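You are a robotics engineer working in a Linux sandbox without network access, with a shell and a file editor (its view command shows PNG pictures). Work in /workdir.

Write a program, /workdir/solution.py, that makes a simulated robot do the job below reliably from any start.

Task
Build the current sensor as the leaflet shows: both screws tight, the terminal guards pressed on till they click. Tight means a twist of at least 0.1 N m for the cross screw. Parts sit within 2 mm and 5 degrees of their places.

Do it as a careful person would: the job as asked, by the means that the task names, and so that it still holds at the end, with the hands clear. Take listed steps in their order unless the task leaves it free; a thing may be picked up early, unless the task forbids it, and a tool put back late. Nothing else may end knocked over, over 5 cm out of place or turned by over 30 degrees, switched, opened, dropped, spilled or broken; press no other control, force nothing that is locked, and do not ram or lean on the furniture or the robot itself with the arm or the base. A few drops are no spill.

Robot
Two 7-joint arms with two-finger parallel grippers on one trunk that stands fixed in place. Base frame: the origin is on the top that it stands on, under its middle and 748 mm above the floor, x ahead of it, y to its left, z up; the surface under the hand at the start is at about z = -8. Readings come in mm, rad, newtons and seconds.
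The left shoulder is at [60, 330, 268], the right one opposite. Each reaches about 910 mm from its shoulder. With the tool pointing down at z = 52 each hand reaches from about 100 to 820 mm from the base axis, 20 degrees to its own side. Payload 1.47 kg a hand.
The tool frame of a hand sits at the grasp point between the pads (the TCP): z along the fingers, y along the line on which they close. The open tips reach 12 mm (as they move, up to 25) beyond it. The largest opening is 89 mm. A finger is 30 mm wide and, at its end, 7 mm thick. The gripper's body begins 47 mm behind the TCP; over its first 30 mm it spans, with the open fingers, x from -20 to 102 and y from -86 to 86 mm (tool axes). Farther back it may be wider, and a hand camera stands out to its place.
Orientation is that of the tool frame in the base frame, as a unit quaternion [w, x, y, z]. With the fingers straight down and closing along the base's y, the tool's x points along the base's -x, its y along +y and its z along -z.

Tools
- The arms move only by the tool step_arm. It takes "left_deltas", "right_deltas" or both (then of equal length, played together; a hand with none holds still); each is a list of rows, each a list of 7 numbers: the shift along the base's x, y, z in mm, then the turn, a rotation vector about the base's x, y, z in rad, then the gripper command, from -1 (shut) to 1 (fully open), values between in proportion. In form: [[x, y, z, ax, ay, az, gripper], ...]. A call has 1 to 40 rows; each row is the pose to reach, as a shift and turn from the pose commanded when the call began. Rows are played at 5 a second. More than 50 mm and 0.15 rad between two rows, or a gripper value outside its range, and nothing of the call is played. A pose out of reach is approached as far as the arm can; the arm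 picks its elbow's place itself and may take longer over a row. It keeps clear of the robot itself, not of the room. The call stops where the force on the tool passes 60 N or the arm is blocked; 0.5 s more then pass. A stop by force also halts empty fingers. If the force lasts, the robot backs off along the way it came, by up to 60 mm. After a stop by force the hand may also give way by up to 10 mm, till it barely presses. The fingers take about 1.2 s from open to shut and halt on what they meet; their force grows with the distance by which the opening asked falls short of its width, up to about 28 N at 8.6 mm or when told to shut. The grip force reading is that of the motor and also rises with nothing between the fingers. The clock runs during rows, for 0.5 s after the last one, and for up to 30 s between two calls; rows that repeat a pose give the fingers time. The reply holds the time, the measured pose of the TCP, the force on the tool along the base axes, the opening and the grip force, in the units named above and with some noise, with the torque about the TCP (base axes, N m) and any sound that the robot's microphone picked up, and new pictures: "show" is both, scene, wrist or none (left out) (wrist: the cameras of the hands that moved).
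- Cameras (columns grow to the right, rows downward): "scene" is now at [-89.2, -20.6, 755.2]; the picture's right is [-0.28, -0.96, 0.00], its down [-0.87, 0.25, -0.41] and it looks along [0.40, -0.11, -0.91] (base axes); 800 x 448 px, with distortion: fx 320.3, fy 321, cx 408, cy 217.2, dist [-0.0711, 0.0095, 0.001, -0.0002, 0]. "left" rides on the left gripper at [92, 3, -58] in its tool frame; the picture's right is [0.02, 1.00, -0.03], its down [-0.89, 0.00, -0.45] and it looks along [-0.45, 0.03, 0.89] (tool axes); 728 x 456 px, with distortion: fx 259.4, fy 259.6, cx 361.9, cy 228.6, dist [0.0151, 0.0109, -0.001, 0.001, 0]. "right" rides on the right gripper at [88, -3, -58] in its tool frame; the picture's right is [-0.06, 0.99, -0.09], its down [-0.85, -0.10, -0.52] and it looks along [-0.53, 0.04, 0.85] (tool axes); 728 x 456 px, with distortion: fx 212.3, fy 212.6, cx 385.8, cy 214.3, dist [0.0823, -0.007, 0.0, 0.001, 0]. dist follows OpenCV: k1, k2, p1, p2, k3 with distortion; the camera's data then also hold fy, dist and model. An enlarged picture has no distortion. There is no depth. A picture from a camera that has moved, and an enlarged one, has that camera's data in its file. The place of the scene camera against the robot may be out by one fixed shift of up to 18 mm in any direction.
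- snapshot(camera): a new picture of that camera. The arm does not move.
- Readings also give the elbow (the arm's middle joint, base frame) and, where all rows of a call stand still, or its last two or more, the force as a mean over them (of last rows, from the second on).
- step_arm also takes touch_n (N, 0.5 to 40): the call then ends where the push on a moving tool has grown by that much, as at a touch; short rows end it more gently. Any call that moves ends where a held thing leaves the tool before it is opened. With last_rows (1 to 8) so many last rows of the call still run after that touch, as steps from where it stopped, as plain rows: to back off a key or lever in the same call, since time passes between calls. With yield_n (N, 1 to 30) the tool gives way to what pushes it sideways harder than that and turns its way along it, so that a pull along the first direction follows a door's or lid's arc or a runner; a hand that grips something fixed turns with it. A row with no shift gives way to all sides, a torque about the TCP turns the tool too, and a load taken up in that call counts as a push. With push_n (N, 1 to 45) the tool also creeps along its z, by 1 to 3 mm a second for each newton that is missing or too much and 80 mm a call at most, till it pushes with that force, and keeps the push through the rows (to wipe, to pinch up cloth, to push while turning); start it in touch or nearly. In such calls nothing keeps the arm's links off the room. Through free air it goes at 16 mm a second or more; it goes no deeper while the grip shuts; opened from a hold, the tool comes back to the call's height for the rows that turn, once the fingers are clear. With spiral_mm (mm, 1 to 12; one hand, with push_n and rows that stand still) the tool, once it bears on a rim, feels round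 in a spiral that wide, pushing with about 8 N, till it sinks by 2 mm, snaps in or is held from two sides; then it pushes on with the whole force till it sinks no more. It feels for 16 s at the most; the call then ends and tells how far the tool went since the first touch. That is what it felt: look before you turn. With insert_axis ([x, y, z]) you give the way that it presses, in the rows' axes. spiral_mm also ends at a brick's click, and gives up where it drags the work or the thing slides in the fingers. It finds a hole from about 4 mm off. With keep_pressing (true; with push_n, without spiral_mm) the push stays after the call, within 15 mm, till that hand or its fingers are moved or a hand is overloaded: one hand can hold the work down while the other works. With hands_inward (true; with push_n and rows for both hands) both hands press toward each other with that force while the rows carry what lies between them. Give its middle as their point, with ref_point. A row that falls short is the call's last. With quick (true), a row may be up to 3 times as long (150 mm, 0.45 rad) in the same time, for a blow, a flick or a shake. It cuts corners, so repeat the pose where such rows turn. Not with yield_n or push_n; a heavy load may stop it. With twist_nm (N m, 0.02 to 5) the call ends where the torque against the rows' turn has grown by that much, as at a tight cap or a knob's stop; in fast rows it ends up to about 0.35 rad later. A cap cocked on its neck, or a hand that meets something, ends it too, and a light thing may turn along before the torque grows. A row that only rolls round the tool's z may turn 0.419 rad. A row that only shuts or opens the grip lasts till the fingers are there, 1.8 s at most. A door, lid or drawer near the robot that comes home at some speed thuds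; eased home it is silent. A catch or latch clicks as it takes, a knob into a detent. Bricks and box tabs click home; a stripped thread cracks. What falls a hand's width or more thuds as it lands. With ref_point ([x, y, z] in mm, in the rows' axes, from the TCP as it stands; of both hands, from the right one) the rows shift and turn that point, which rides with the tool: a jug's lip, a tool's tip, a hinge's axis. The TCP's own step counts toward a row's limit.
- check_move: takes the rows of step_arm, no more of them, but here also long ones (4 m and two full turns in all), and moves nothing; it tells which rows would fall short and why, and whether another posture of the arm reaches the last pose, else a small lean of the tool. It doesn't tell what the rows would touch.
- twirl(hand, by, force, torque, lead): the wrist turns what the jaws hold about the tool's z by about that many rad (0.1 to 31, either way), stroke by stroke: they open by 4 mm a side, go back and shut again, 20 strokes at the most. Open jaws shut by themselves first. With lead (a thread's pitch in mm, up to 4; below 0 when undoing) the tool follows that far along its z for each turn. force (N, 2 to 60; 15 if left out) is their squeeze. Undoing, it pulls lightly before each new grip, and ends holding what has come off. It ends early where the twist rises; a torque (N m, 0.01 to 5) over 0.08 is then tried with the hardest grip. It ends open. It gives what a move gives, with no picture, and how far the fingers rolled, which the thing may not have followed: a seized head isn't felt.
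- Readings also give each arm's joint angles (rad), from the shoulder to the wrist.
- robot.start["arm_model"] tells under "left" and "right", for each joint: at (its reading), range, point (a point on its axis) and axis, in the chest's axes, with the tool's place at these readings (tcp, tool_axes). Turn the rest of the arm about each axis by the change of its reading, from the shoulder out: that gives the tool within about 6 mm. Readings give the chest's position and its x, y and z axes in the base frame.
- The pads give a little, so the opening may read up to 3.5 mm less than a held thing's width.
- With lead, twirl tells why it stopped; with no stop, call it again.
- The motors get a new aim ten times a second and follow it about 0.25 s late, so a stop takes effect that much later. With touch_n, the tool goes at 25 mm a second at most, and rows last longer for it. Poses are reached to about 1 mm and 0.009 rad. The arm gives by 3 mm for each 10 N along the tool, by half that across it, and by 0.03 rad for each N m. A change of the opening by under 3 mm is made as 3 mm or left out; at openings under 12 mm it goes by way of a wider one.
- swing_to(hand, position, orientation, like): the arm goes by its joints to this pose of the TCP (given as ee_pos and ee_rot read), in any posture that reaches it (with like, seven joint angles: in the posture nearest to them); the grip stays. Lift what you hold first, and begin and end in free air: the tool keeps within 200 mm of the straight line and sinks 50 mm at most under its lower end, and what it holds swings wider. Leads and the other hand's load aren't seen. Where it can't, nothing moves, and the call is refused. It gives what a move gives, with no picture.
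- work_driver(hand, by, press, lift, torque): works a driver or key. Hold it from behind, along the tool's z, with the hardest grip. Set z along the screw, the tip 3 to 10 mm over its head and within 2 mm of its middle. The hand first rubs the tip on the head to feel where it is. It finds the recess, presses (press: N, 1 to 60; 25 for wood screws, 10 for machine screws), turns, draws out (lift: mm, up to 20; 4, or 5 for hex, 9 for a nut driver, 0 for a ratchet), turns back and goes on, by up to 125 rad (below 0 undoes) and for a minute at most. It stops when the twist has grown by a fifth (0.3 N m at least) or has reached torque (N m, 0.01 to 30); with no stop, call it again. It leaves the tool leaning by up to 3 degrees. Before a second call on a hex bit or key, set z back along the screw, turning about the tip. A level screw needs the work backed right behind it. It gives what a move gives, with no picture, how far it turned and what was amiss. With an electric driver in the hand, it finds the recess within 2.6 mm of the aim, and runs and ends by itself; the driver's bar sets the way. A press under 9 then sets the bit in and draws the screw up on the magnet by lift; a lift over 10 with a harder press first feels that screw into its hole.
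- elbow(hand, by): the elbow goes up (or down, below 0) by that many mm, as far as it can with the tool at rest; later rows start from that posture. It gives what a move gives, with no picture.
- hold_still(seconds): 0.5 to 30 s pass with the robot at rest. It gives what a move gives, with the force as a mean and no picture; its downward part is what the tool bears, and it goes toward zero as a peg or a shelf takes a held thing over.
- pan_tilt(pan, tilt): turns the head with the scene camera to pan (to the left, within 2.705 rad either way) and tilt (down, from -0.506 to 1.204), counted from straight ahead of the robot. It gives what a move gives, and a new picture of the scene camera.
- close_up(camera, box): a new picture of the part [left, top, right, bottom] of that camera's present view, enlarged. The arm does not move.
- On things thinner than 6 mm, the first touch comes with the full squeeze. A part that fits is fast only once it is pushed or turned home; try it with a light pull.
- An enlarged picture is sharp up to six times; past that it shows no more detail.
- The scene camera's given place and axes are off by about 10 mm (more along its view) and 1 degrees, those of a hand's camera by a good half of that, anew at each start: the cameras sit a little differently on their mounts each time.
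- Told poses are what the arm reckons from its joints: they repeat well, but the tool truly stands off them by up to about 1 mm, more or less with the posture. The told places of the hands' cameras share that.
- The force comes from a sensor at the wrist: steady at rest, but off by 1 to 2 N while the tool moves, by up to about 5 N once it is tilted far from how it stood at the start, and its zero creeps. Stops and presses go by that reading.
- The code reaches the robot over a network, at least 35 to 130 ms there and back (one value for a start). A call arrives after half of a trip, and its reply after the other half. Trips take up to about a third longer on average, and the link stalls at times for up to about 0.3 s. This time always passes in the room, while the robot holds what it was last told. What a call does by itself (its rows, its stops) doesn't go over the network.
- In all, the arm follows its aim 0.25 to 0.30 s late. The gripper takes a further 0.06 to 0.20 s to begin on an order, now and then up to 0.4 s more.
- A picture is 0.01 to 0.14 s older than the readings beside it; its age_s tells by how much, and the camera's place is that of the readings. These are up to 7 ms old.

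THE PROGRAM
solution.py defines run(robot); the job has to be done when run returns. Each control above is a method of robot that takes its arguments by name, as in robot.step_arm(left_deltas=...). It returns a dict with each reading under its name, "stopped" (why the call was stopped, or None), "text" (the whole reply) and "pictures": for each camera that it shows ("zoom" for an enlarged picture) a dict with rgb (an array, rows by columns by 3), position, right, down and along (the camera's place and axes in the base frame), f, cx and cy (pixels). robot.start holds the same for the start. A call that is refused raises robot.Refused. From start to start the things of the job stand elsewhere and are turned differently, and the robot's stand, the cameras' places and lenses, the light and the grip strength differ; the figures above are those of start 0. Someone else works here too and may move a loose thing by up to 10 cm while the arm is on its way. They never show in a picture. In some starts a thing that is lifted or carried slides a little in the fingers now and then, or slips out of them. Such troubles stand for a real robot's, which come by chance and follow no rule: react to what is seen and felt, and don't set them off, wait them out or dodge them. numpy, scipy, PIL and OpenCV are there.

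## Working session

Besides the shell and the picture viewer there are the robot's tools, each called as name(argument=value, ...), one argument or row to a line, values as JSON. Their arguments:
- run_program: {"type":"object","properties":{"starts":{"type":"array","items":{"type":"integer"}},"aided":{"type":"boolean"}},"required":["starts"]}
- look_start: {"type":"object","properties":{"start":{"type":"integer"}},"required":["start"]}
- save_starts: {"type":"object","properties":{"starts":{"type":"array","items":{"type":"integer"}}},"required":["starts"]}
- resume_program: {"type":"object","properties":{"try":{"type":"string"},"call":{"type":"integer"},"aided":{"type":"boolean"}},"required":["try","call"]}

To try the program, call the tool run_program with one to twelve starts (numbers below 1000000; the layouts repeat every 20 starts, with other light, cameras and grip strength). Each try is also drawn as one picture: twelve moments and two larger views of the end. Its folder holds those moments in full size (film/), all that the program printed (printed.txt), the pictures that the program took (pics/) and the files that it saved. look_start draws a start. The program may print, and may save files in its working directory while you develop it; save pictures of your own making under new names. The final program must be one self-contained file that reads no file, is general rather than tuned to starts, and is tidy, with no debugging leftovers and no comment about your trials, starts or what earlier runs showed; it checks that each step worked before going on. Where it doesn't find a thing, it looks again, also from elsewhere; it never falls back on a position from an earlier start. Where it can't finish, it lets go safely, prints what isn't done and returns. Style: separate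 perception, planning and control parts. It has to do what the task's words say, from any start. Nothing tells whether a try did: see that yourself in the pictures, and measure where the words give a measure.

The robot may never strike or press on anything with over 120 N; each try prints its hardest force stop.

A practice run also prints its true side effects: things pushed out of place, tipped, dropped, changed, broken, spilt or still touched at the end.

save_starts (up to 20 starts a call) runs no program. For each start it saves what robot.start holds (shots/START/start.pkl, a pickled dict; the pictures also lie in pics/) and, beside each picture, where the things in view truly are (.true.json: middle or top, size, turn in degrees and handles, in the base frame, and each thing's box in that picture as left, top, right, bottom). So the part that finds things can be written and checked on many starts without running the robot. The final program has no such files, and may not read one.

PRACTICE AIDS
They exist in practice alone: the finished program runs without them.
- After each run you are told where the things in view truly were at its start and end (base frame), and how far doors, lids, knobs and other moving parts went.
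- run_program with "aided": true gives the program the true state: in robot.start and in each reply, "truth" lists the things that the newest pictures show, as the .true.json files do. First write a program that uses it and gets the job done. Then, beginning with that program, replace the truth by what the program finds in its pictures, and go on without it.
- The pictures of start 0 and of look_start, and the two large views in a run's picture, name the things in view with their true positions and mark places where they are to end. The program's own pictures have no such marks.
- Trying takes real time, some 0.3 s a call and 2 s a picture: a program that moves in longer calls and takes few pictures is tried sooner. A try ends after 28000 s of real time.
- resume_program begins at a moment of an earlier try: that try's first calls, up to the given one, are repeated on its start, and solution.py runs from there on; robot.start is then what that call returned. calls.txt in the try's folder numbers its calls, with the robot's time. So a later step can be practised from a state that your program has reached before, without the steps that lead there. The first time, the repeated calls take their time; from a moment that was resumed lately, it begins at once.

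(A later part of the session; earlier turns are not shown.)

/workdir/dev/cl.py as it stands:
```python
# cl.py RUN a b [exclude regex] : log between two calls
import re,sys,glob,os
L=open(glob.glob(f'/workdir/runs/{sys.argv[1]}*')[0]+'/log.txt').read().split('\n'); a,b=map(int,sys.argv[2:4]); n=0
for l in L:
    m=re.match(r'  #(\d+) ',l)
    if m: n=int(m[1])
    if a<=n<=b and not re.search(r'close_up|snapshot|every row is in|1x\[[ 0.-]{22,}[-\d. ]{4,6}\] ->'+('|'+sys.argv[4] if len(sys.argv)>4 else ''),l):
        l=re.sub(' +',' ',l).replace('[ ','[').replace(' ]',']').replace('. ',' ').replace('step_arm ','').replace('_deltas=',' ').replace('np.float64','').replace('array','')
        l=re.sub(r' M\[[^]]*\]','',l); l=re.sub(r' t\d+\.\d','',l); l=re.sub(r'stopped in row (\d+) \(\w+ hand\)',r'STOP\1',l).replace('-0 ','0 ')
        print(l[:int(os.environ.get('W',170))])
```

```bash
cd /workdir; cat src/42_ways.py
```

```text
LIFT = 30.0


def backed(tool, distance):
    return tool @ pose((0, 0, -distance))


def surface_points(box, spacing):
    axes = [np.linspace(a, b, int(np.ceil((b - a) / spacing)) + 1) for a, b in box]
    grid = np.array(box_corners(*axes))
    low, high = np.transpose(box)
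    return grid[((grid == low) | (grid == high)).any(1)]


@functools.lru_cache(None)
def hand_points(gap, spacing=34.0):
    return np.vstack([surface_points(box, spacing) for box in hand_boxes(gap)])


def carried(poses, points):
    """The points, given in the tool frame, for each of the tool poses."""
    poses = np.reshape(poses, (-1, 4, 4))
    return points @ poses[:, :3, :3].transpose(0, 2, 1) + poses[:, None, :3, 3]


def blend(start, end, step=40.0, spin=0.14, extra_turn=0.0):
    """Poses in even steps from start (left out) to end; extra_turn is added to the turn about the vertical."""
    w, *_, z = Rotation.from_matrix(end[:3, :3] @ start[:3, :3].T).as_quat(scalar_first=True)
    twist = wrap(2 * np.arctan2(z, w))
    lean = rotvec(rot(-twist * EZ) @ end[:3, :3] @ start[:3, :3].T)
    twist += extra_turn
    shift = end[:3, 3] - start[:3, 3]
    count = int(max(norm(shift) / step, np.hypot(twist, norm(lean)) / spin)) + 1
    return [pose(start[:3, 3] + f * shift, rot(f * twist * EZ) @ rot(f * lean) @ start[:3, :3])
            for f in np.arange(1, count + 1) / count]


class Planner:
    """Finds postures and free ways for one arm."""

    EASY = np.array([0.7, -0.2, -0.3, 2.2, -0.1, 1.0, 0.0])
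    WEIGHTS = np.array([0.25, 0.3, 0.25, 0.1, 0.2, 0.1, 0.06])
    SEEDS = np.array([(q1, -0.3, q3, 2.4, q5, q6, q7) for q1, q3 in ((-0.6, 0), (0.6, 0), (1.8, 0), (1.5, -1), (0, 1))
                      for q5, q6 in ((0, 1), (1.6, 1.2), (-1.6, 1.2), (0, -0.7), (2.9, -0.7), (-2.9, -0.7))
                      for q7 in (-1.6, 1.6)])
    RADII = np.array([70, 68, 62, 66, 66, 54, 48, 46, 46, 46, 58, 46, 44, 42])
    MARGIN, HOPELESS = 12.0, 9.0
    PARKED = np.array([1.3, -0.9, -1.1, 2.3, -0.7, 1.5, 0.6])

    def __init__(self, chain, world):
        self.chain, self.world = chain, world
        self.side = int(np.sign(chain.shoulder[1]))
        self.hand = hand_points(FULL_GAP)
        self.skip = ()
        self.other = np.zeros((0, 4))
        self.home = tool_down((310, 410 * self.side, 320), 0.0)
        self.home_posture = chain.solve(self.home, self.PARKED)[0][0]
        self.setbacks = []

    def holding(self, gap, thing=None, T=None):
        """The planner for a hand that is this far open and holds a thing at pose T."""
        planner = copy.copy(self)
        planner.hand, planner.skip = hand_points(round(gap)), (thing,)
        if thing:
            planner.hand = np.vstack([planner.hand, apply(T, surface_points(thing.shape.bounds.T, 15))])
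        return planner

    def links(self, q):
        """Tool poses and the centres of balls that cover the links."""
        T, points, axes = self.chain.forward(q)
        shoulder, top, elbow, wrist, flange = (points[:, i] for i in (1, 2, 3, 4, 6))
        forearm = axes[:, 4] * np.sign(((wrist - elbow) * axes[:, 4]).sum(1, keepdims=True))
        balls = [shoulder + f * (top - shoulder) for f in (0, 0.3, 0.6, 0.85)] + [elbow]
        balls += [wrist - d * forearm for d in (280, 225, 170, 115, 60, 0)]
        return T, np.stack(balls + [flange - d * T[:, :3, 2] for d in (105, 60, 15)], 1)

    def body(self, q):
        """The whole arm in one posture as balls (centre, radius), for the other arm to keep clear of."""
        T, balls = self.links(q)
        hand = np.array([(0, 0, -110, 62), (0, 45, -45, 48), (0, -45, -45, 48), (0, 0, 0, 50), (80, 0, -80, 42)])
        return np.vstack([np.column_stack([balls[0], self.RADII]),
                          np.column_stack([apply(T[0], hand[:, :3]), hand[:, 3]])])

    def from_other(self, points):
        gaps = cdist(points.reshape(-1, 3), self.other[:, :3]) - self.other[:, 3]
        return gaps.min(1, initial=1e3).reshape(points.shape[:-1])

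    def arm_room(self, q):
        """For each posture, the least distance of the links from the room, the other arm and the own hand."""
        T, balls = self.links(q)
        outer = np.min([self.world.room_distance(balls), balls[..., 2] - self.world.table - 35,
                        self.from_other(balls), column_distance(balls, [-self.side])], 0) - self.RADII
        wrist = column_distance(balls[:, 7:], [self.side]) - self.RADII[7:] + 6
        hand = carried(T, self.hand[::3])
        own = np.linalg.norm(hand[:, :, None] - balls[:, None, :9], axis=3) - self.RADII[:9]
        return np.min([outer.min(1), wrist.min(1), own.min((1, 2))], 0)

    def hand_room(self, poses):
        """For each tool pose, the least distance of the hand and its load from anything else."""
        points = carried(poses, self.hand)
        return np.minimum(self.world.distance(points, self.skip), self.from_other(points)).min(1)

    def strain(self, q):
        """How awkward postures are."""
        spare = np.minimum(q - self.chain.low, self.chain.high - q)
        return ((q - self.EASY) ** 2 * self.WEIGHTS + 3 * np.maximum(1 - spare / 0.4, 0) ** 2).sum(-1)

    def postures(self, poses):
        """Postures for the first pose from which the tool gets through the others, and their strains; best first."""
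        q, there = self.chain.solve(poses[-1], self.SEEDS)
        q, strain = q[there], np.zeros(there.sum())
        for T in poses[::-1]:
            if len(q):
                before, (q, there) = q, self.chain.solve(T, q, 8)
                there &= (self.arm_room(q) > 4) & (np.abs(q - before).max(1) < 1.1)
                q, strain = q[there], np.maximum(strain, self.strain(q))[there]
        order = np.argsort(strain)
        return q[order], strain[order]

    def effort(self, tool, distance):
        """How awkward it is to come down to this pose; poses at which the arm had trouble count for more."""
        gaps = [(weight, *difference(tool, T)) for weight, T in self.setbacks]
        troubles = sum(weight if norm(spin) < 0.3 else 0.5 for weight, shift, spin in gaps if norm(shift) < 25)
        if troubles >= self.HOPELESS or self.from_other(carried(shifted(tool, distance * EZ), self.hand)).min() < 0:
            return np.inf
        return min(self.postures([shifted(tool, distance * EZ), tool])[1], default=np.inf) + troubles

    def carriage(self, start, end):
        """The easiest way of a load between two tool poses that needs no change of posture: its strain and its poses."""
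        ways = [[start, *way[::2], way[-1], end] for way in self.routes(backed(start, LIFT), shifted(end, 35 * EZ))]
        return min(((min(self.postures(way)[1], default=np.inf) + 0.06 * len(way), way) for way in ways),
                   key=first, default=(np.inf, []))

    def follow(self, q, poses):
        """The postures in which the arm passes the poses, or None if it can't."""
        path = [q]
        for T in poses:
            solved, there = self.chain.solve(T, path[-1], 6, 0.03)
            if not there[0] or np.abs(solved[0] - path[-1]).max() > 0.6:
                return None
            path.append(solved[0])
        room = self.arm_room(path)
        return np.array(path[1:]) if room.min() > min(2, room[0] - 2) else None

    def routes(self, start, end):
        """Free ways of the tool, each up, across and down, the low and direct ones first."""
        ends = np.array([start, end])
        need = np.minimum(self.hand_room(ends) - 1, self.MARGIN)
        heights = carried(ends, self.hand)[..., 2].min(1) - self.world.table
        twist = wrap(heading(end @ inverse(start)))
        levels = (0, 25, 36, 48, 60, 72, 85, 110, 160, 230)[2 * (norm(end[:2, 3] - start[:2, 3]) > 90):]
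        for extra_turn in (0, -2 * np.pi * np.sign(twist)):
            for detour in (None, (300, 150 * self.side)):
                for level in levels:
                    up, over = (shifted(T, EZ * max(level - h, 0)) for T, h in zip(ends, heights))
                    across = blend(up, over, 20 if detour else 40, 0.07 if detour else 0.14, extra_turn)
                    if detour:
                        bow = np.append(detour - (up[:2, 3] + over[:2, 3]) / 2, 0)
                        across = [shifted(T, bow * np.sin(np.pi * k / len(across))) for k, T in enumerate(across, 1)]
                    way = [start, *blend(start, up), *across, *blend(over, end)]
                    fine = np.array([T for a, b in zip(way, way[1:]) for T in blend(a, b, 14, 0.1)])
                    away = np.linalg.norm(fine[:, None, :3, 3] - ends[:, :3, 3], axis=2)
                    if (self.hand_room(fine) > np.minimum((need + 0.1 * np.maximum(away - 30, 0)).min(1),
                                                          self.MARGIN)).all():
                        yield [T for a, b in zip(way, way[1:]) for T in blend(a, b, 45, 0.145)]
                        break

    def swing_is_free(self, a, b, need):
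        """Whether the straight way between two postures is free and keeps close to the tool's straight line."""
        q = np.linspace(a, b, int(np.abs(b - a).max() / 0.08) + 3)
        T = self.chain.forward(q)[0]
        places = T[:, :3, 3]
        stray = cdist(places, np.linspace(places[0], places[-1], 20)).min(1).max()
        if stray > 160 or places[:, 2].min() < min(places[[0, -1], 2]) - 35:
            return False
        room = self.arm_room(q)
        return room.min() > min(8, room[0] - 1, room[-1] - 1) and self.hand_room(T).min() > need

    def swings(self, start, goal, random):
        """Postures that lead from start to goal by straight ways of the joints, or None."""
        need = min(2 * self.MARGIN, *self.hand_room(self.chain.forward([start, goal])[0]) - 3)
        trees = [[start]], [[goal]]
        if self.swing_is_free(start, goal, need):
            return [goal]
        for k in range(250):
            middle = start + random.uniform(0, 1, 7) * (goal - start)
            middle += random.uniform(0, 0.6) * (self.EASY - middle) + random.normal(0, 0.25 + k / 400, 7)
            middle = np.clip(middle, self.chain.low + 0.15, self.chain.high - 0.15)
            if self.arm_room(middle)[0] < 20 or self.hand_room(self.chain.forward(middle)[0])[0] < 50:
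                continue
            links = []
            for tree in trees:
                nearest = sorted(tree, key=lambda path: len(path) + norm(path[-1] - middle))[:3]
                link = next((path for path in nearest if self.swing_is_free(path[-1], middle, need)), None)
                if link:
                    links.append(link)
                    tree.append(link + [middle])
            if len(links) == 2:
                return links[0][1:] + [middle] + links[1][::-1]
        return None
```

```bash
cd /workdir; cat src/50_control.py; sed -n '/^class World/,$p' src/18_world.py
```

```text
# ----------------------------------------------------------------------------------------------
# Control: arms and cameras
# ----------------------------------------------------------------------------------------------

class Trouble(Exception):
    """A step did not work."""


class Unreachable(Trouble):
    """The arm found no way to a pose."""


class Lost(Trouble):
    """A thing is not where it was thought to be."""

    def __init__(self, thing, how):
        super().__init__(f"the {thing.kind.name} {how}")
        self.thing = thing


class Rig:
    """The robot with its newest readings."""

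    def __init__(self, robot, world):
        self.robot, self.world, self.reading = robot, world, robot.start
        self.random = np.random.default_rng(0)
        self.heard = ""
        self.arms = [Arm(self, side, world) for side in ("left", "right")]
        self.scene = Camera(self, "scene", robot.start["pictures"]["scene"])

    def call(self, control, **arguments):
        try:
            reply = getattr(self.robot, control)(**arguments)
        except self.robot.Refused as refusal:
            raise Unreachable(f"{control} was refused: {refusal}") from refusal
        if "left_ee_pos" in reply:
            self.reading = reply
        self.heard += str(reply.get("heard", ""))
        return reply

    @property
    def planners(self):
        return {arm: arm.lone_planner for arm in self.arms}

    def turn_head(self, pan, tilt_down):
        self.scene.told = told_pose(self.call("pan_tilt", pan=pan, tilt=tilt_down)["pictures"]["scene"])


def told_pose(data):
    axes = Rotation.from_matrix(np.column_stack([data["right"], data["down"], data["along"]]))
    return pose(data["position"], axes.as_matrix())


class Camera:
    """A camera, fixed or on an arm, and the error of its told pose."""

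    def __init__(self, rig, name, data, arm=None):
        self.rig, self.name, self.arm = rig, name, arm
        self.lens = Picture(data, np.eye(4), name)
        self.told = inverse(self.carrier) @ told_pose(data)
        self.error = np.eye(4)

    @property
    def carrier(self):
        return self.arm.pose if self.arm else np.eye(4)

    @property
    def mount(self):
        return self.told @ self.error

    def picture(self, data):
        picture = Picture(data, told_pose(data) @ self.error, self.name)
        picture.screens = [(hand_shape(round(self.arm.gap)), self.arm.pose)] if self.arm else []
        picture.balls = np.vstack([arm.body[:9 if arm is self.arm else None] for arm in self.rig.arms])
        return picture

    def whole(self):
        return self.picture(self.rig.call("snapshot", camera=self.name)["pictures"][self.name])

    def part(self, middle, zoom):
        """An enlarged picture round a pixel of the whole view."""
        half = self.lens.size / 2 / np.clip(zoom, 1, 6)
        middle = np.clip(middle, half, self.lens.size - half)
        box = np.round([*(middle - half), *(middle + half)]).astype(int).tolist()
        return self.picture(self.rig.call("close_up", camera=self.name, box=box)["pictures"]["zoom"])

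    def close_up(self, points, margin=0.0):
        """An enlarged picture of these points and of so many mm round them."""
        local = apply(inverse(self.carrier @ self.mount), np.atleast_2d(points))
        pixels = self.lens.pixels(local[:, None] + margin * np.array([EX, -EX, EY, -EY])).reshape(-1, 2)
        pixels = np.clip(pixels, 0, self.lens.size)
        low, high = pixels.min(0), pixels.max(0)
        return self.part((low + high) / 2, (self.lens.size / (high - low + 1)).min())

    def mosaic(self, points, zoom):
        """One large picture of the area that these points cover, pieced together from enlarged ones."""
        pixels = self.lens.pixels(apply(inverse(self.carrier @ self.mount), points))
        pixels = pixels[self.lens.contains(pixels)]
        tile, low, high = self.lens.size / zoom, pixels.min(0), pixels.max(0)
        counts = np.ceil((high - low + 1) / (0.85 * tile))
        cell = (high - low + 1) / counts
        tiles = [self.part(low + (index + 0.5) * cell, zoom) for index in np.unique((pixels - low) // cell, axis=0)]
        return pieced(tiles, self.whole())


class Arm:
    """One arm with its gripper, its camera and what it holds."""

    def __init__(self, rig, side, world):
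        self.rig, self.side, self.world = rig, side, world
        self.camera = Camera(rig, side, rig.reading["pictures"][side], self)
        self._planner = Planner(Chain(rig.reading, side), world)
        self.opening = FULL_GAP
        self.load = self.load_pose = self.hold = None

    def read(self, name):
        return np.array(self.rig.reading[f"{self.side}_{name}"], float)

    @property
    def pose(self):
        return pose(self.read("ee_pos"), Rotation.from_quat(self.read("ee_rot"), scalar_first=True).as_matrix())

    @property
    def joints(self):
        return self.read("joint angles")

    @property
    def gap(self):
        return float(self.read("finger_gap"))

    @property
    def other(self):
        return next(arm for arm in self.rig.arms if arm is not self)

    @property
    def body(self):
        """The arm and its load as balls."""
        balls = self._planner.body(self.joints)
        if self.load:
            centres = apply(self.pose @ self.load_pose, np.linspace(*self.load.shape.bounds, 6))
            balls = np.vstack([balls, np.column_stack([centres, np.full(6, 30)])])
        return balls

    @property
    def planner(self):
        """The arm's planner for the present opening and load and for where the other arm is."""
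        planner = self._planner.holding(self.gap, self.load, self.load_pose)
        planner.other = self.other.body
        return planner

    @property
    def lone_planner(self):
        """The arm's planner for when the other arm is parked."""
        planner, other = self.planner, self.other._planner
        planner.other = other.body(other.home_posture) + (0, 0, 0, 15)
        return planner

    def rows(self, poses, start):
        """The rows for these poses, in the whole steps in which the arm moves."""
        rows, spin = [], np.zeros(3)
        for T in poses:
            shift, short = difference(start, T)
            shift, short = shift.round(), short * (np.abs(short) > 0.0055)
            spin = min((short + k * 2 * np.pi * unit(short) for k in (0, -1, 1)), key=lambda v, last=spin: norm(v - last))
            rows.append([*shift.tolist(), *spin.tolist(), float(np.clip(2 * self.opening / FULL_GAP - 1, -1, 1))])
        return {f"{self.side}_deltas": rows}

    def play(self, poses, **options):
        """Moves through the poses, one row each; tells why it stopped early, or None."""
        start = self.pose
        for k in range(0, len(poses), 40):
            chunk = poses[k:k + 40]
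            stopped = self.rig.call("step_arm", **self.rows(chunk, start), **options)["stopped"]
            self.check_load(stopped)
            if stopped:
                return stopped
            start = chunk[-1]
        return None

    def check_load(self, stopped):
        if self.load and (self.gap < 1.5 or "left the tool" in (stopped or "")):
            thing, self.load = self.load, None
            thing.pose = self.pose @ self.load_pose
            raise Lost(thing, "has slipped out of the fingers")

    def move(self, target, step=30.0, **options):
        return self.play(blend(self.pose, target, step), **options)

    def shift(self, shift, step=30.0, **options):
        return self.move(shifted(self.pose, shift), step, **options)

    def rest(self, rows=2):
        self.play([self.pose] * rows)

    def grip(self, opening):
        if opening != self.opening:
            self.opening = opening
            self.rest()

    def release(self, spare):
        """Lets go of the load, with the fingers that much wider."""
        thing, self.load = self.load, None
        thing.pose = self.pose @ self.load_pose
        self.grip(max(self.hold.width + spare, 13))

    def reaches(self, poses):
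        """Whether the robot itself finds all these poses in reach."""
        thinned = poses[::-1][::len(poses) // 40 + 1][::-1]
        try:
            return "fall short" not in self.rig.call("check_move", **self.rows(thinned, self.pose))["text"]
        except Unreachable:
            return False

    def ways(self, target, ahead):
        """The ways to the target that the arm can go from its posture, each with its strain from there on; best first."""
        planner = self.planner
        paths = [(planner.follow(self.joints, way + ahead), way) for way in planner.routes(self.pose, target)]
        return sorted(((planner.strain(path[len(way) - 1:]).max(), way) for path, way in paths if path is not None),
                      key=lambda option: option[0] + 0.05 * len(option[1]))

    def travel(self, target, onward=()):
        """Goes through free air to the target, in a posture that also reaches the onward poses."""
        planner = self.planner
        ahead = [T for a, b in zip([target, *onward], onward) for T in blend(a, b, 50, 0.25)]
        postures, strains = planner.postures([target, *ahead])
        bearable = np.inf if self.load else min(strains, default=np.inf) + 1.5
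        for strain, way in self.ways(target, ahead):
            if strain < bearable + 3 * (len(way) < 8) and self.reaches(way + ahead):
                return self.pass_through(way)
        for posture in postures[np.argsort(strains + 0.2 * np.abs(postures - self.joints).sum(1))][:3]:
            try:
                self.swing_above(target, posture)
            except Unreachable:
                continue
            way = blend(self.pose, target)
            if self.reaches(way + ahead):
                return self.pass_through(way)
        planner.setbacks.append((planner.HOPELESS, [*onward, target][0]))
        raise Unreachable(f"the {self.side} arm finds no way to {target[:3, 3].round()}")

    def pass_through(self, way):
        """Plays a planned way; a load is carried gently."""
        if self.load:
            way = [T for a, b in zip([self.pose, *way], way) for T in blend(a, b, 24, 0.146)]
        stopped = self.play(way)
        shift, spin = difference(self.pose, way[-1])
        if stopped or norm(shift) > 6 or norm(spin) > 0.05:
            self._planner.setbacks.append((3, way[-1]))
            raise Unreachable(f"the {self.side} arm did not get through: {stopped}")

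    def airy(self, T, posture):
        """The way up from a pose to where the hand has room to swing, and the posture there."""
        planner, way = self.planner, [T]
        while planner.hand_room(way[-1])[0] < 70 and len(way) < 8 and way[-1][2, 3] < 400:
            path = planner.follow(posture, [shifted(way[-1], 25 * EZ)])
            if path is None or np.diff(planner.hand_room([way[-1], shifted(way[-1], 25 * EZ)]))[0] < -1:
                break
            way, posture = way + [shifted(way[-1], 25 * EZ)], path[0]
        return way, posture

    def swing_above(self, target, posture):
        """Changes the posture by the joints and ends above the target."""
        way, _ = self.airy(self.pose, self.joints)
        if len(way) > 1:
            self.pass_through(way[1:])
        stations = self.planner.swings(self.joints, self.airy(target, posture)[1], self.rig.random)
        if stations is None:
            raise Unreachable(f"the {self.side} arm has no room to change its posture")
        for q in stations:
            self.swing(q)

    def swing(self, posture):
        """Goes to a posture by the joints; where that is refused, leads the tool along the same way."""
        count = int(np.abs(posture - self.joints).max() / 0.1) + 2
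        way = self._planner.chain.forward(np.linspace(self.joints, posture, count))[0]
        quaternion = Rotation.from_matrix(way[-1, :3, :3]).as_quat(scalar_first=True)
        try:
            stopped = self.rig.call("swing_to", hand=self.side, position=way[-1, :3, 3].tolist(),
                                    orientation=quaternion.tolist(), like=posture.tolist())["stopped"]
        except Unreachable:
            way = [T for a, b in zip([self.pose, *way[1:]], way[1:]) for T in blend(a, b)]
            if not self.reaches(way):
                raise
            stopped = self.play(way)
            log('swing by rows', posture, self.joints)  # DEV
        self.check_load(stopped)
        if stopped:
            raise Trouble(f"the {self.side} arm was stopped: {stopped}")

    def park(self):
        """Takes the arm up and aside, out of the other's way and out of the scene camera's view."""
        home = self._planner.home
        if norm(self.pose[:2, 3] - home[:2, 3]) > 10 or self.pose[2, 3] < home[2, 3] - 10:
            try:
                self.swing_above(home, self._planner.home_posture)
            except Unreachable:
                self.travel(home)

    def view(self, point, yaw, slant, distance):
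        """The tool pose from which the camera looks at the point: from the side yaw, slant off the vertical."""
        mount = self.camera.mount
        T = tool_down((0, 0, 0), yaw, np.arctan2(-mount[0, 2], mount[2, 2]) - slant)
        return shifted(T, point + distance * rot(EZ * yaw) @ rot(EY * slant) @ EZ - T[:3, :3] @ mount[:3, 3])
class World:
    """What is known about the table and the things on it."""

    def __init__(self):
        self.table = -5.0
        self.scale = 1.0
        self.fixture, self.base = Thing(None, fixture_shape(), np.eye(4)), Thing(None, base_shape(), np.eye(4))
        self.things = [self.fixture, self.base]
        self.backdrop = Backdrop()
        self.base_home, self.homes = None, {}
        self.surveyed = False
        self.empty_spots, self.strays = [], []

    def resize(self, scale):
        self.base.shape = self.base.shape.scaled(scale / self.scale)
        self.scale = scale

    def shape(self, kind):
        return kind.shape.scaled(self.scale if kind.sized else 1.0)

    def loose(self, kind):
        return [thing for thing in self.things if thing.kind is kind and thing.seat is None]

    def fitted(self, kind=None):
        return [thing for thing in self.things if thing.seat is not None and kind in (None, thing.kind)]

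    def fitted_at(self, kind, seat):
        return next((t for t in self.fitted(kind) if norm(t.seat[:2, 3] - seat[:2, 3]) < 5), None)

    def forget(self, thing):
        """Gives a thing up for lost; if that was close to the sensor, it may lie on it."""
        self.things = [t for t in self.things if t is not thing]
        self.surveyed = False
        if self.on_fixture(thing.centre, 30):
            self.strays.append(thing)

    def is_ruled_out(self, thing):
        misses = sum(thing.kind is kind and norm((thing.centre - spot)[:2]) < 12 for kind, spot in self.empty_spots)
        return misses >= (3 if thing.trust > CERTAIN else 1)

    def take_note(self, found):
        """Adds things that were found; of each kind the likeliest stay."""
        found = [thing for thing in found if not self.is_ruled_out(thing)]
        for kind in KINDS:
            known = [t for t in self.loose(kind) if all(norm(t.centre - f.centre) > 14 for f in found if f.kind is kind)]
            ranked = sorted(known + [t for t in found if t.kind is kind], key=lambda t: -t.trust)
            self.things = [t for t in self.things if t not in self.loose(kind)]
            self.things += ranked[:kind.count - len(self.fitted(kind))]

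    def on_fixture(self, point, margin=0.0):
        return (np.abs(apply(inverse(self.fixture.pose), point)) < self.fixture.shape.bounds[1] + margin)[:2].all()

    def near(self, point, reach, skip=()):
        return [t for t in self.things if t not in skip and norm(t.centre - point) < reach + t.radius]

    def move_base(self, T):
        self.base.pose = T
        for thing in self.fitted():
            thing.pose = T @ thing.seat

    def backdrop_distance(self, points):
        return self.backdrop.distance(apply(inverse(self.fixture.pose), points))

    def wall_distance(self, points):
        """How far points are from the mast, the arms' columns and the backdrop."""
        return np.min([mast_distance(points), column_distance(points), self.backdrop_distance(points)], 0)

    def is_open(self, point):
        """Whether a part could lie at this point of the table."""
        point = np.append(point[:2], self.table)
        free = min(self.wall_distance(point), point[0] + 40)
        return free > 3 and abs(apply(inverse(self.fixture.pose), point)[0]) < 620

    def room_distance(self, points):
        """How far points are from the table top and from all that is tall, but for the arms."""
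        heights = points[..., 2]
        return np.min([heights - self.table, CEILING - heights, mast_distance(points), self.backdrop_distance(points)], 0)

    def distance(self, points, skip=()):
        """How far points are from the room, the arms' columns and the boxes round the things."""
        found = np.minimum(self.room_distance(points), column_distance(points))
        low = points[..., 2] < self.table + 130
        for thing in self.things:
            if thing not in skip and low.any():
                local = apply(inverse(thing.pose), points[low])
                found[low] = np.minimum(found[low], box_distance(local, *thing.shape.bounds))
        return found
```

```bash
cd /workdir; W=190 python3 dev/cl.py 042_start139 97 335 | grep -v "^ #.*x\[\|^ [a-z]\|neighbour\|^anyhow\|swing_to" | head -70;  W=220 python3 dev/cl.py 042_start139 320 328; W=220 python3 dev/cl.py 042_start164 1012 1024
```

```text
TROUBLE Lost('the core has slipped out of the fingers') ['fit_part', 'put_in', 'insert', 'creep', '<genexpr>', 'move', 'play', 'check_load'] call 97
===== core call 97 real 375
survey 
base 0.79 [-0.28 -0.09 0.26] -1
look core 0.77 [347.72 -35.07 21.59] [5.14 2.56 12.8] 103 views 3
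plans [None] cpu 81
make way core [358.97 -34.53 19.04] 18.327761680994612
base 0.74 [1.24 0.61 0.39] 1
look core 0.78 [349.14 -34.7 21.52] [1.42 0.37 -0.07] 103 views 3
plans [None] cpu 108
make way core [360.38 -34.11 18.97] None
base 0.73 [-0.27 -0.57 -0.03] 0
look core 0.77 [348.68 -35.37 21.58] [-0.46 -0.67 0.06] 103 views 3
plans [None] cpu 127
make way core [359.9 -34.81 18.93] 18.904523084946412
base 0.76 [-1.16 0.22 -0.39] -1
look core 0.75 [347.9 -35.71 21.48] [-0.78 -0.34 -0.11] 103 views 3
plans [None] cpu 153
make way core [359.12 -35.16 18.82] None
base 0.71 [1.01 0.2 0.4] 1
look core 0.7 [348.39 -34.73 21.08] [0.49 0.98 -0.4] 103 views 3
plans [None] cpu 172
make way core [359.62 -34.16 18.44] 18.43576777296954
base 0.73 [-0.16 -0.03 -0.03] -1
look core 0.82 [348.49 -34.86 21.45] [0.1 -0.13 0.37] 103 views 3
plans [None] cpu 198
make way core [359.71 -34.31 18.8] 19.21856530573282
base 0.74 [-0.93 -0.54 -0.54] 0
look core 0.77 [347.66 -35.5 20.93] [-0.83 -0.65 -0.52] 103 views 3
plans [None] cpu 224
make way core [358.88 -34.96 18.27] None
base 0.72 [1.07 0.55 0.47] 1
look core 0.69 [348.54 -34.96 21.34] [0.89 0.54 0.41] 103 views 3
plans [None] cpu 244
make way core [359.77 -34.38 18.7] 18.17600102924037
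base 0.72 [0.33 0.13 0.01] 0
look core 0.76 [348.92 -34.65 21.52] [0.38 0.31 0.18] 103 views 3
TROUBLE Lost('the core lies where no hand gets at it') ['fit_part', 'fetch'] call 244
===== core call 244 real 1540
survey 
base 0.76 [-0.88 -0.37 -0.28] 0
look core 0.79 [348.07 -34.84 21.31] [-0.85 -0.19 -2.17] 103 views 3
plans [None] cpu 299
make way core [359.31 -34.3 18.69] None
base 0.75 [0.18 -0.09 -0.22] 0
look core 0.76 [348.76 -35.37 21.76] [0.68 -0.54 0.44] 103 views 3
plans [None] cpu 319
make way core [359.98 -34.82 19.1] None
base 0.8 [-0.31 -0.06 0.14] 0
look core 0.75 [348.29 -35.21 21.25] [-0.46 0.16 -0.5] 102 views 3
plans [None] cpu 338
make way core [359.56 -34.72 18.77] 18.52661693231487
base 0.75 [-0.43 0.03 0.05] -1
look core 0.76 [348.03 -36.1 21.95] [-0.26 -0.89 0.7] 103 views 3
plan right 17.6 hold [-25.79 23.13 11.55] [0.87 -0.5 0.] open 5 to [268.46 179.45 1.27] [0 1 0.] 8
check 0.82 [0.09 0.09 0.]
at grasp [-0.04 0.42 -0.3]
TROUBLE Unreachable('the right arm did not get through: None') ['fit_part', 'fetch', 'make_way', 'lay_down', 'travel', 'pass_through'] call 325
laid down core [280.7 154.22 24.4] [0 -0.68 -1.8]
===== core call 332 real 2071
plans [None, ('right', 2.2, [242.0, 250.0, 5.0]), None] cpu 373
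 #320 right 1x[-1 4 -3 0 0 0 -0.37] touch_n=5.0 -> [366.3, -61.6, 42.7] F[0.3, 0.2, 0.7] g27.9 
 #321 right 1x[0 1 0 0 0 0 -0.37] touch_n=5.0 -> [366.1, -60.8, 42.7] F[0.4, 0.3, 0.4] g27.9 
at grasp [-0.04 0.42 -0.3]
 #322 right 2x[0 0 0 0 0 0 -1.] -> [366.1, -60.8, 42.7] F[0.4, 0.1, 0.6] g22.9 
 #323 right 3x[5 -25 15 0 0 0 -1.] -> [367.6, -76.3, 60.9] F[-3.7, 14.8, 5.3] g23.1 
 #325 right 16x[-86 231 -6 0.01 -0.24 -0.01 -1.] -> [285.3, 144.8, 51.2] F[0.4, 0.2, -0.1] g23.1 
TROUBLE Unreachable('the right arm did not get through: None') ['fit_part', 'fetch', 'make_way', 'lay_down', 'travel', 'pass_through'] call 325
 #327 right 3x[-5 9 3 0.02 0 0 -1.] -> [279.8, 154.2, 54.7] F[0.2, 0.0, 0.1] g23.1 
 #328 right 1x[1 0 -16 0 0 0 -1.] touch_n=3.0 -> [281.1, 153.7, 39.2] F[0.3, -0.1, 0.1] g23.1 
 #1012 left 1x[0 0 -4 0 0 0 -0.53] touch_n=5.0 -> [270.8, -175.8, 19.7] F[-0.1, -0.3, -0.8] g19.9 
 #1013 left 1x[0 0 -2 0 0 0 -0.53] touch_n=5.0 -> [271.0, -175.9, 18.4] F[0.1, -0.1, -0.7] g19.9 STOP1: TOUCH
at grasp [0.28 -0.04 -0.53]
 #1014 left 2x[0 0 0 0 0 0 -1.] -> [271.0, -175.9, 18.3] F[0.1, -0.3, -1.0] g10.8 
 #1015 left 3x[0 0 30 0 0 0 -1.] -> [271.0, -175.8, 48.4] F[0.4, -0.1, -1.3] g10.8 
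 #1017 left 11x[51 -195 -1 -1.11 0.19 0 -1.] -> [325.1, -372.7, 53.9] F[0.7, 0.1, -1.6] g10.8 
TROUBLE Unreachable('the left arm did not get through: None') ['fit_part', 'fetch', 'make_way', 'lay_down', 'travel', 'pass_through'] call 1017
 #1019 left 8x[56 -78 -6 0.01 0.01 0 -1.] -> [378.8, -448.8, 41.7] F[0.5, -0.1, -0.9] g10.8 
TROUBLE Unreachable('the left arm did not get through: None') ['free_hands', 'lay_down', 'travel', 'pass_through'] call 1019
 #1021 left 6x[-57 -2 6 -0.01 0 0 -1.] -> [321.5, -451.1, 47.6] F[0.0, -0.2, -1.3] g10.8 
 #1022 left 1x[0 0 -16 0 0 0 -1.] touch_n=3.0 -> [321.5, -451.2, 31.1] F[0.2, -0.3, -1.1] g10.8 
 #1023 left 1x[0 0 -10 0 0 0 -1.] touch_n=3.0 -> [324.6, -453.4, 32.3] F[0.4, 0.1, -1.2] g10.8 
 #1024 left 1x[-3 3 -19 0.02 0 0 -1.] touch_n=3.0 -> [328.2, -456.5, 35.4] F[0.7, 0.0, -1.4] g10.8 hardest press of base, trunk or arm so far: 68 N | stops so far: 1 | STOP1: the arm was blocked (forearm on something out
laid down screw [321.57 -450.73 17.54] [-6.63 5.77 -17.86]
```

```bash
cd /workdir; grep -n "#1024 \|#1023 \|#1017 \|#1019 " runs/042_start164/log.txt | cut -c1-600; W=250 python3 dev/cl.py 042_start164 985 1012 | grep -v "^ #.*x\["; grep -c "hardest press" runs/0[34]*/log.txt | grep -v ":0"; grep -n "def mast_distance" -A22 src/18_world.py
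```

```text
1403:  #1017 t1427.3 step_arm left_deltas=11x[  51.   -195.     -1.     -1.11    0.19    0.     -1.  ] -> [325.1, -372.7, 53.9] F[0.7, 0.1, -1.6] M[-0.19, 0.1, -0.07] g10.8  
1406:  #1019 t1432.6 step_arm left_deltas=8x[ 56.   -78.    -6.     0.01   0.01   0.    -1.  ] -> [378.8, -448.8, 41.7] F[0.5, -0.1, -0.9] M[-0.05, 0.06, -0.04] g10.8  
1411:  #1023 t1438.7 step_arm left_deltas=1x[  0.   0. -10.   0.  -0.   0.  -1.] touch_n=3.0 -> [324.6, -453.4, 32.3] F[0.4, 0.1, -1.2] M[-0.11, 0.06, -0.04] g10.8  
1412:  #1024 t1440.5 step_arm left_deltas=1x[ -3.     3.   -19.     0.02   0.    -0.    -1.  ] touch_n=3.0 -> [328.2, -456.5, 35.4] F[0.7, 0.0, -1.4] M[-0.15, 0.08, -0.07] g10.8  hardest press of base, trunk or arm so far: 68 N | stops so far: 1 | stopped in row 1 (left hand): the arm was blocked (forearm on something outside); the commanded pose is now the measured one
base 0.63 [-0.59 -0.82 -0.08] 6
seated 0.75 0.4 [-0.64 0.22 0.41]
===== screw call 993 real 3145
plans [None] cpu 427
make way screw [273.36 -165.93 0.67] 8.544030230564495
neighbour terminal guard 0.81 [0.13 1.76 -0.22]
look screw 0.87 [273.14 -164.91 -1.97] [-0.23 1.03 1.29] 180 views 3
plan left 8.5 hold [7.99 -7.99 -19.83] [0 0 1.] open 10 to [319.41 -383.48 -1.28] [0.64 -0.64 -0.44] 8
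check 0.96 [0.02 0.11 0.]
runs/042_start164/log.txt:348
35:def mast_distance(points):
36-    """How far points are from the mast that bears the scene camera, with its foot and bracket."""
37-    lean = -0.14 * np.maximum(points[..., 2] - 100, 0)
38-    return np.min([post_distance(points, 0, 0, 50, 38), post_distance(points, 0, 0, 37, 100),
39-                   box_distance(points, (-105, -21, 80), (75, 21, 107)), post_distance(points, lean, 0, 28, 900),
40-                   np.linalg.norm(points - (-110, 0, 760), axis=-1) - 90], 0)
41-
42-
43-def column_distance(points, sides=SIGNS):
44-    """How far points are from the columns on which the arms stand."""
45-    return np.min([[post_distance(points, 60, 330 * k, 52, 330), post_distance(points, 60, 330 * k, 64, 25),
46-                    post_distance(points, -5, 330 * k, 45, 70),
47-                    box_distance(points, (-30, 330 * k - 66, -20), (137, 330 * k + 66, 0))] for k in sides], (0, 1))
48-
49-
50-class Backdrop:
51-    """The leaflet, the bins and the shelves behind the fixture, as a field of distances in the fixture's frame."""
52-
53-    STEP, NEAREST, SHELVES = 10.0, 130.0, 430.0
54-    X, Y, Z = np.arange(-750, 751, STEP), np.arange(-100, 451, STEP), np.arange(-10, 401, STEP)
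55-
56-    def __init__(self, front=165.0, bins=False):
57-        """For each x, front tells at which y the table ends being free, and bins whether a bin stands there."""
```

```bash
cd /workdir; sed -n 1365,1420p runs/042_start164/log.txt | cut -c1-260; sed -n 1,29p dev/dlib.py; cat src/40_kinematics.py
```

```text
  #988 t1396.3 step_arm left_deltas=1x[-44.    -8.     5.     0.     0.     0.    -0.55] -> [323.6, 15.0, 112.8] F[0.6, -0.5, -1.1] M[0.1, 0.11, 0.03] g19.9  
  #989 t1397.1 step_arm left_deltas=1x[ 0.    0.    0.    0.    0.    0.   -0.55] -> [324.1, 14.9, 112.9] F[0.4, -0.2, -0.9] M[0.04, 0.07, 0.03] g19.9  
  #990 close_up camera=left box=[264 188 385 264]
  #991 t1398.2 step_arm left_deltas=2x[88.   16.   -0.    0.    0.    0.   -0.55] -> [412.8, 31.2, 112.7] F[0.7, -0.2, -1.0] M[0.04, 0.09, 0.03] g19.9  
  #992 t1399.0 step_arm left_deltas=1x[ 0.    0.    0.    0.    0.    0.   -0.55] -> [412.2, 31.0, 112.7] F[0.4, 0.0, -1.0] M[0.03, 0.07, 0.03] g19.9  
  #993 close_up camera=left box=[394 201 515 277]
seated 0.75 0.4 [-0.64  0.22  0.41]
===== screw call 993 real 3145
plans [None] cpu 427
make way screw [ 273.36 -165.93    0.67] 8.544030230564495
  #994 t1402.6 step_arm left_deltas=2x[ 0.    0.    0.    0.    0.    0.   -0.53] -> [412.1, 30.9, 112.7] F[0.4, -0.2, -1.1] M[0.05, 0.07, 0.03] g19.9  
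  #995 check_move left_deltas=22x[ -89.   -401.    -95.     -1.12    0.03   -0.39   -0.53] every row is in reach
  #996 t1405.4 step_arm left_deltas=9x[-142.   -208.    -34.      0.01   -0.01   -0.45   -0.53] -> [269.4, -177.0, 78.9] F[0.2, -0.1, -0.8] M[0.05, 0.04, 0.02] g19.9  
  #997 t1406.2 step_arm left_deltas=1x[ 0.    0.    0.    0.    0.    0.   -0.53] -> [269.8, -176.5, 79.0] F[0.4, 0.0, -0.9] M[0.04, 0.06, 0.02] g19.9  
  #998 close_up camera=left box=[251 150 528 324]
neighbour terminal guard 0.81 [ 0.13  1.76 -0.22]
  #999 close_up camera=left box=[325 196 454 277]
  #1000 t1407.2 step_arm left_deltas=1x[-43.    12.     5.     0.     0.     0.    -0.53] -> [227.3, -164.3, 83.2] F[0.1, -0.1, -1.3] M[0.06, 0.01, 0.03] g19.9  
  #1001 t1408.0 step_arm left_deltas=1x[ 0.    0.    0.    0.    0.    0.   -0.53] -> [227.8, -164.7, 83.4] F[0.2, -0.3, -1.0] M[0.06, 0.03, 0.03] g19.9  
  #1002 close_up camera=left box=[270 187 395 266]
  #1003 t1409.1 step_arm left_deltas=2x[ 85.   -23.     1.     0.     0.     0.    -0.53] -> [312.2, -188.5, 84.1] F[0.0, -0.4, -1.3] M[0.07, 0.01, 0.03] g19.9  
  #1004 t1409.9 step_arm left_deltas=1x[ 0.    0.    0.    0.    0.    0.   -0.53] -> [312.1, -188.4, 84.4] F[0.0, -0.1, -0.6] M[0.05, 0.01, 0.02] g19.9  
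  #1005 close_up camera=left box=[384 198 511 278]
look screw 0.87 [ 273.14 -164.91   -1.97] [-0.23  1.03  1.29] 180 views 3
plan left 8.5 hold [  7.99  -7.99 -19.83] [-0.  0.  1.] open 10 to [ 319.41 -383.48   -1.28] [ 0.64 -0.64 -0.44] 8
  #1006 check_move left_deltas=16x[   9.   -182.    -67.     -1.1     0.24    0.08   -0.53] every row is in reach
  #1007 t1414.8 step_arm left_deltas=4x[-41.    12.   -32.    -0.     0.     0.09  -0.53] -> [271.4, -175.6, 52.4] F[0.2, -0.4, -0.9] M[0.07, 0.03, 0.03] g19.9  
  #1008 t1415.6 step_arm left_deltas=1x[ 0.    0.    0.    0.    0.    0.   -0.53] -> [271.6, -175.8, 52.5] F[0.1, -0.4, -0.9] M[0.08, 0.01, 0.03] g19.9  
  #1009 close_up camera=left box=[328 223 449 299]
check 0.96 [0.02 0.11 0.  ]
  #1010 t1417.1 step_arm left_deltas=1x[ -0.    -0.   -19.    -0.     0.     0.    -0.53] touch_n=5.0 -> [270.8, -175.9, 34.0] F[0.3, -0.1, -1.0] M[0.04, 0.05, 0.03] g19.9  
  #1011 t1418.1 step_arm left_deltas=1x[  0.    -0.   -10.    -0.     0.     0.    -0.53] touch_n=5.0 -> [271.1, -175.8, 23.6] F[0.1, -0.1, -0.7] M[0.04, 0.01, 0.03] g19.9  
  #1012 t1418.9 step_arm left_deltas=1x[ 0.   -0.   -4.   -0.    0.    0.   -0.53] touch_n=5.0 -> [270.8, -175.8, 19.7] F[-0.1, -0.3, -0.8] M[0.07, 0.0, 0.03] g19.9  
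  #1013 t1420.0 step_arm left_deltas=1x[ 0.   -0.   -2.   -0.    0.    0.   -0.53] touch_n=5.0 -> [271.0, -175.9, 18.4] F[0.1, -0.1, -0.7] M[0.06, 0.01, 0.03] g19.9  stopped in row 1 (left hand): TOUCH
at grasp [ 0.28 -0.04 -0.53]
  #1014 t1421.6 step_arm left_deltas=2x[ 0.  0.  0.  0.  0.  0. -1.] -> [271.0, -175.9, 18.3] F[0.1, -0.3, -1.0] M[0.07, 0.01, 0.03] g10.8  
  #1015 t1422.8 step_arm left_deltas=3x[-0. -0. 30.  0.  0.  0. -1.] -> [271.0, -175.8, 48.4] F[0.4, -0.1, -1.3] M[0.04, 0.06, 0.03] g10.8  
  #1016 check_move left_deltas=12x[  51.   -195.    -31.     -1.11    0.19    0.     -1.  ] every row is in reach
  #1017 t1427.3 step_arm left_deltas=11x[  51.   -195.     -1.     -1.11    0.19    0.     -1.  ] -> [325.1, -372.7, 53.9] F[0.7, 0.1, -1.6] M[-0.19, 0.1, -0.07] g10.8  
TROUBLE Unreachable('the left arm did not get through: None') ['fit_part', 'fetch', 'make_way', 'lay_down', 'travel', 'pass_through'] call 1017
  #1018 check_move left_deltas=6x[ 56.   -78.   -36.     0.01   0.01   0.    -1.  ] every row is in reach
  #1019 t1432.6 step_arm left_deltas=8x[ 56.   -78.    -6.     0.01   0.01   0.    -1.  ] -> [378.8, -448.8, 41.7] F[0.5, -0.1, -0.9] M[-0.05, 0.06, -0.04] g10.8  
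TROUBLE Unreachable('the left arm did not get through: None') ['free_hands', 'lay_down', 'travel', 'pass_through'] call 1019
  #1020 check_move left_deltas=5x[-57.    -2.   -24.    -0.01  -0.     0.    -1.  ] every row is in reach
  #1021 t1436.4 step_arm left_deltas=6x[-57.    -2.     6.    -0.01  -0.     0.    -1.  ] -> [321.5, -451.1, 47.6] F[0.0, -0.2, -1.3] M[-0.11, 0.03, 0.01] g10.8  
  #1022 t1437.6 step_arm left_deltas=1x[  0.   0. -16.  -0.  -0.   0.  -1.] touch_n=3.0 -> [321.5, -451.2, 31.1] F[0.2, -0.3, -1.1] M[-0.08, 0.04, -0.02] g10.8  
  #1023 t1438.7 step_arm left_deltas=1x[  0.   0. -10.   0.  -0.   0.  -1.] touch_n=3.0 -> [324.6, -453.4, 32.3] F[0.4, 0.1, -1.2] M[-0.11, 0.06, -0.04] g10.8  
  #1024 t1440.5 step_arm left_deltas=1x[ -3.     3.   -19.     0.02   0.    -0.    -1.  ] touch_n=3.0 -> [328.2, -456.5, 35.4] F[0.7, 0.0, -1.4] M[-0.15, 0.08, -0.07] g10.8  hardest press of base, trunk or arm so far: 68 N | stops so far: 1 | stopped in row 1 
laid down screw [ 321.57 -450.73   17.54] [ -6.63   5.77 -17.86]
  #1025 t1442.0 step_arm left_deltas=2x[ 0.    0.    0.    0.    0.    0.   -0.53] -> [328.4, -456.6, 35.8] F[0.2, -0.2, -1.5] M[-0.15, 0.05, -0.02] g20.3  hardest press of base, trunk or arm so far: 68 N | stops so far: 1
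  #1026 t1443.3 step_arm left_deltas=3x[ 5.   32.   24.    0.    0.    0.   -0.53] -> [332.8, -424.3, 57.7] F[0.3, -0.3, -1.5] M[-0.15, 0.06, -0.03] g20.3  hardest press of base, trunk or arm so far: 68 N | stops so far: 1
===== screw call 1026 real 3240
plans [('right', 3.6, [327.0, -467.0, -3.0])] cpu 440
  #1027 t1445.0 step_arm left_deltas=1x[ 0.    0.   25.    0.    0.    0.   -0.53] -> [333.5, -424.3, 82.2] F[0.2, 0.2, -1.3] M[-0.13, 0.05, -0.01] g20.3  hardest press of base, trunk or arm so far: 68 N | stops so far: 1
  #1028 t1447.8 swing_to hand=left position=[304.82  -6.49 332.97] like=[ 0.85 -0.    0.11  1.71 -0.04  1.67  0.19] -> [304.9, -6.5, 333.1] F[0.2, -0.5, -1.0] M[0.13, 0.04, 0.03] g20.3 [ 0.76 -0.01  0.2   1.71 -0.03  1.67  0.19] hardest press of base, trunk or
  #1029 t1449.8 swing_to hand=left position=[310. 410. 320.] like=[ 0.92 -1.13 -0.65  2.35 -0.6   1.79  0.46] -> [309.8, 409.6, 319.9] F[0.1, -0.3, -1.1] M[0.06, 0.02, 0.03] g20.3 [ 0.85 -1.09 -0.64  2.35 -0.56  1.75  0.41] hardest press of base, trunk or arm 
# development harness: loads src, logs calls, keeps pictures
import builtins,glob,os,pickle,time,traceback,sys
for _f in sorted(glob.glob('/workdir/src/[0-9]*.py')): exec(compile(open(_f).read(),_f,'exec'))
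np.set_printoptions(precision=2,suppress=True,linewidth=220)
_log=open('log.txt','w')
def log(*a): builtins.print(*a,file=_log,flush=True)
class Spy:
    def __init__(s,robot): s._r=robot; s.start=robot.start; s.Refused=robot.Refused; s.n=0; s.truth={}; s.t0=time.time()
    def __getattr__(s,name):
        f=getattr(s._r,name)
        def g(**kw):
            if time.time()-s.t0>LIMIT[0]: raise TimeoutError('real time')
            s.n+=1; side='left' if 'left_deltas' in kw else 'right' if 'right_deltas' in kw else kw.get('hand')
            short={k:(f'{len(v)}x{np.array(v[-1])}' if k.endswith('deltas') else np.array(v) if isinstance(v,list) else v) for k,v in kw.items() if k!='orientation'}
            short=' '.join(f'{k}={v}' for k,v in short.items())
            try: r=f(**kw)
            except s.Refused as e: log(f'  #{s.n} {name} {short} REFUSED {e}'); raise
            if name=='check_move': log(f'  #{s.n} {name} {short} {r["text"][:200]}')
            elif side and 't' in r:
                extra=r['text'].split('head pan, tilt')[-1].split('\n',1)[1:]
                log(f'  #{s.n} t{r["t"]} {name} {short} -> {r[side+"_ee_pos"]} F{r[side+"_ft_force"]} M{r[side+"_moment"]} g{r[side+"_finger_gap"]}', np.array(r[side+'_joint angles']) if name=='swing_to' else '', ' | '.join(extra).replace('\n',' | ').replace('the force on the tool changed by as much as was asked; the commanded pose now lies on the row\'s line, as far along as the tool got','TOUCH')[:400],*[f'{k}={r[k]}' for k in r if 'sound' in k or 'heard' in k])
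            else: log(f'  #{s.n} {name} {short}')
            s.last=r
            return r
        return g
def stash(p):
    os.makedirs('kept',exist_ok=True); path=os.path.abspath(f'kept/{len(KEPT)}.jpg'); cv2.imwrite(path,p.rgb[:,:,::-1],[cv2.IMWRITE_JPEG_QUALITY,97,cv2.IMWRITE_JPEG_SAMPLING_FACTOR,cv2.IMWRITE_JPEG_SAMPLING_FACTOR_444]); return path
def pack(p,**kw): return dict(rgb=stash(p),f=p.focal[0],fy=p.focal[1],cx=p.centre[0],cy=p.centre[1],dist=p.dist,camera=p.camera,name=p.name,hands=[(sh.gap,T) for sh,T in p.screens],**kw)
KEPT=[]; SPY=[]; LIMIT=[6000]
# ----------------------------------------------------------------------------------------------
# Planning: arm postures and free ways
# ----------------------------------------------------------------------------------------------

class Chain:
    """The kinematics of one arm; all methods work on many postures at once."""

    def __init__(self, reading, side):
        model = reading["arm_model"][side]
        chest = pose(reading["chest position"], np.array(reading["chest axes"]).T)
        self.rest = np.array(model["at"])
        self.low, self.high = np.array(model["range"]).T
        self.points = apply(chest, model["point"])
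        self.axes = unit(np.array(model["axis"]) @ chest[:3, :3].T)
        axes = Rotation.from_matrix(np.array(model["tool_axes"]).T).as_matrix()
        self.tool = chest @ pose(model["tcp"], axes)
        self.shoulder = self.points[0]
        self.crosses = np.array([np.cross(np.eye(3), a) for a in self.axes])

    def forward(self, q):
        """Tool poses, joint points and joint axes."""
        q = np.atleast_2d(q) - self.rest
        R, t = np.tile(np.eye(3), (len(q), 1, 1)), np.zeros((len(q), 3))
        points, axes = [], []
        for i, K in enumerate(self.crosses):
            points.append(R @ self.points[i] + t)
            axes.append(R @ self.axes[i])
            angle = q[:, i, None, None]
            R = R @ (np.eye(3) + np.sin(angle) * K + (1 - np.cos(angle)) * (K @ K))
            t = points[-1] - R @ self.points[i]
        T = np.tile(np.eye(4), (len(q), 1, 1))
        T[:, :3, :3], T[:, :3, 3] = R, t
        return T @ self.tool, np.stack(points, 1), np.stack(axes, 1)

    def solve(self, targets, seeds, rounds=25, margin=0.06):
        """Postures near the seeds for the target poses, and which of them get there."""
        q = np.array(np.atleast_2d(seeds), float)
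        low, high = self.low + margin, self.high - margin
        free = np.ones(q.shape)
        for k in range(rounds + 1):
            T, points, axes = self.forward(q)
            spin = Rotation.from_matrix(targets[..., :3, :3] @ T[:, :3, :3].transpose(0, 2, 1)).as_rotvec()
            error = np.hstack([(targets[..., :3, 3] - T[:, :3, 3]) / 250, spin])
            there = np.abs(error).max(1) < 1e-3
            if k == rounds or there.all():
                return q, there
            J = np.concatenate([np.cross(axes, T[:, None, :3, 3] - points) / 250, axes], 2) * free[..., None]
            step = (J @ np.linalg.solve(J.transpose(0, 2, 1) @ J + 1e-3 * np.eye(6), error[..., None]))[..., 0]
            q += step / np.maximum(np.abs(step).max(1, keepdims=True) / 0.6, 1)
            free = np.where((q < low) | (q > high), 0.05, 1.0)
            q = np.clip(q, low, high)
```

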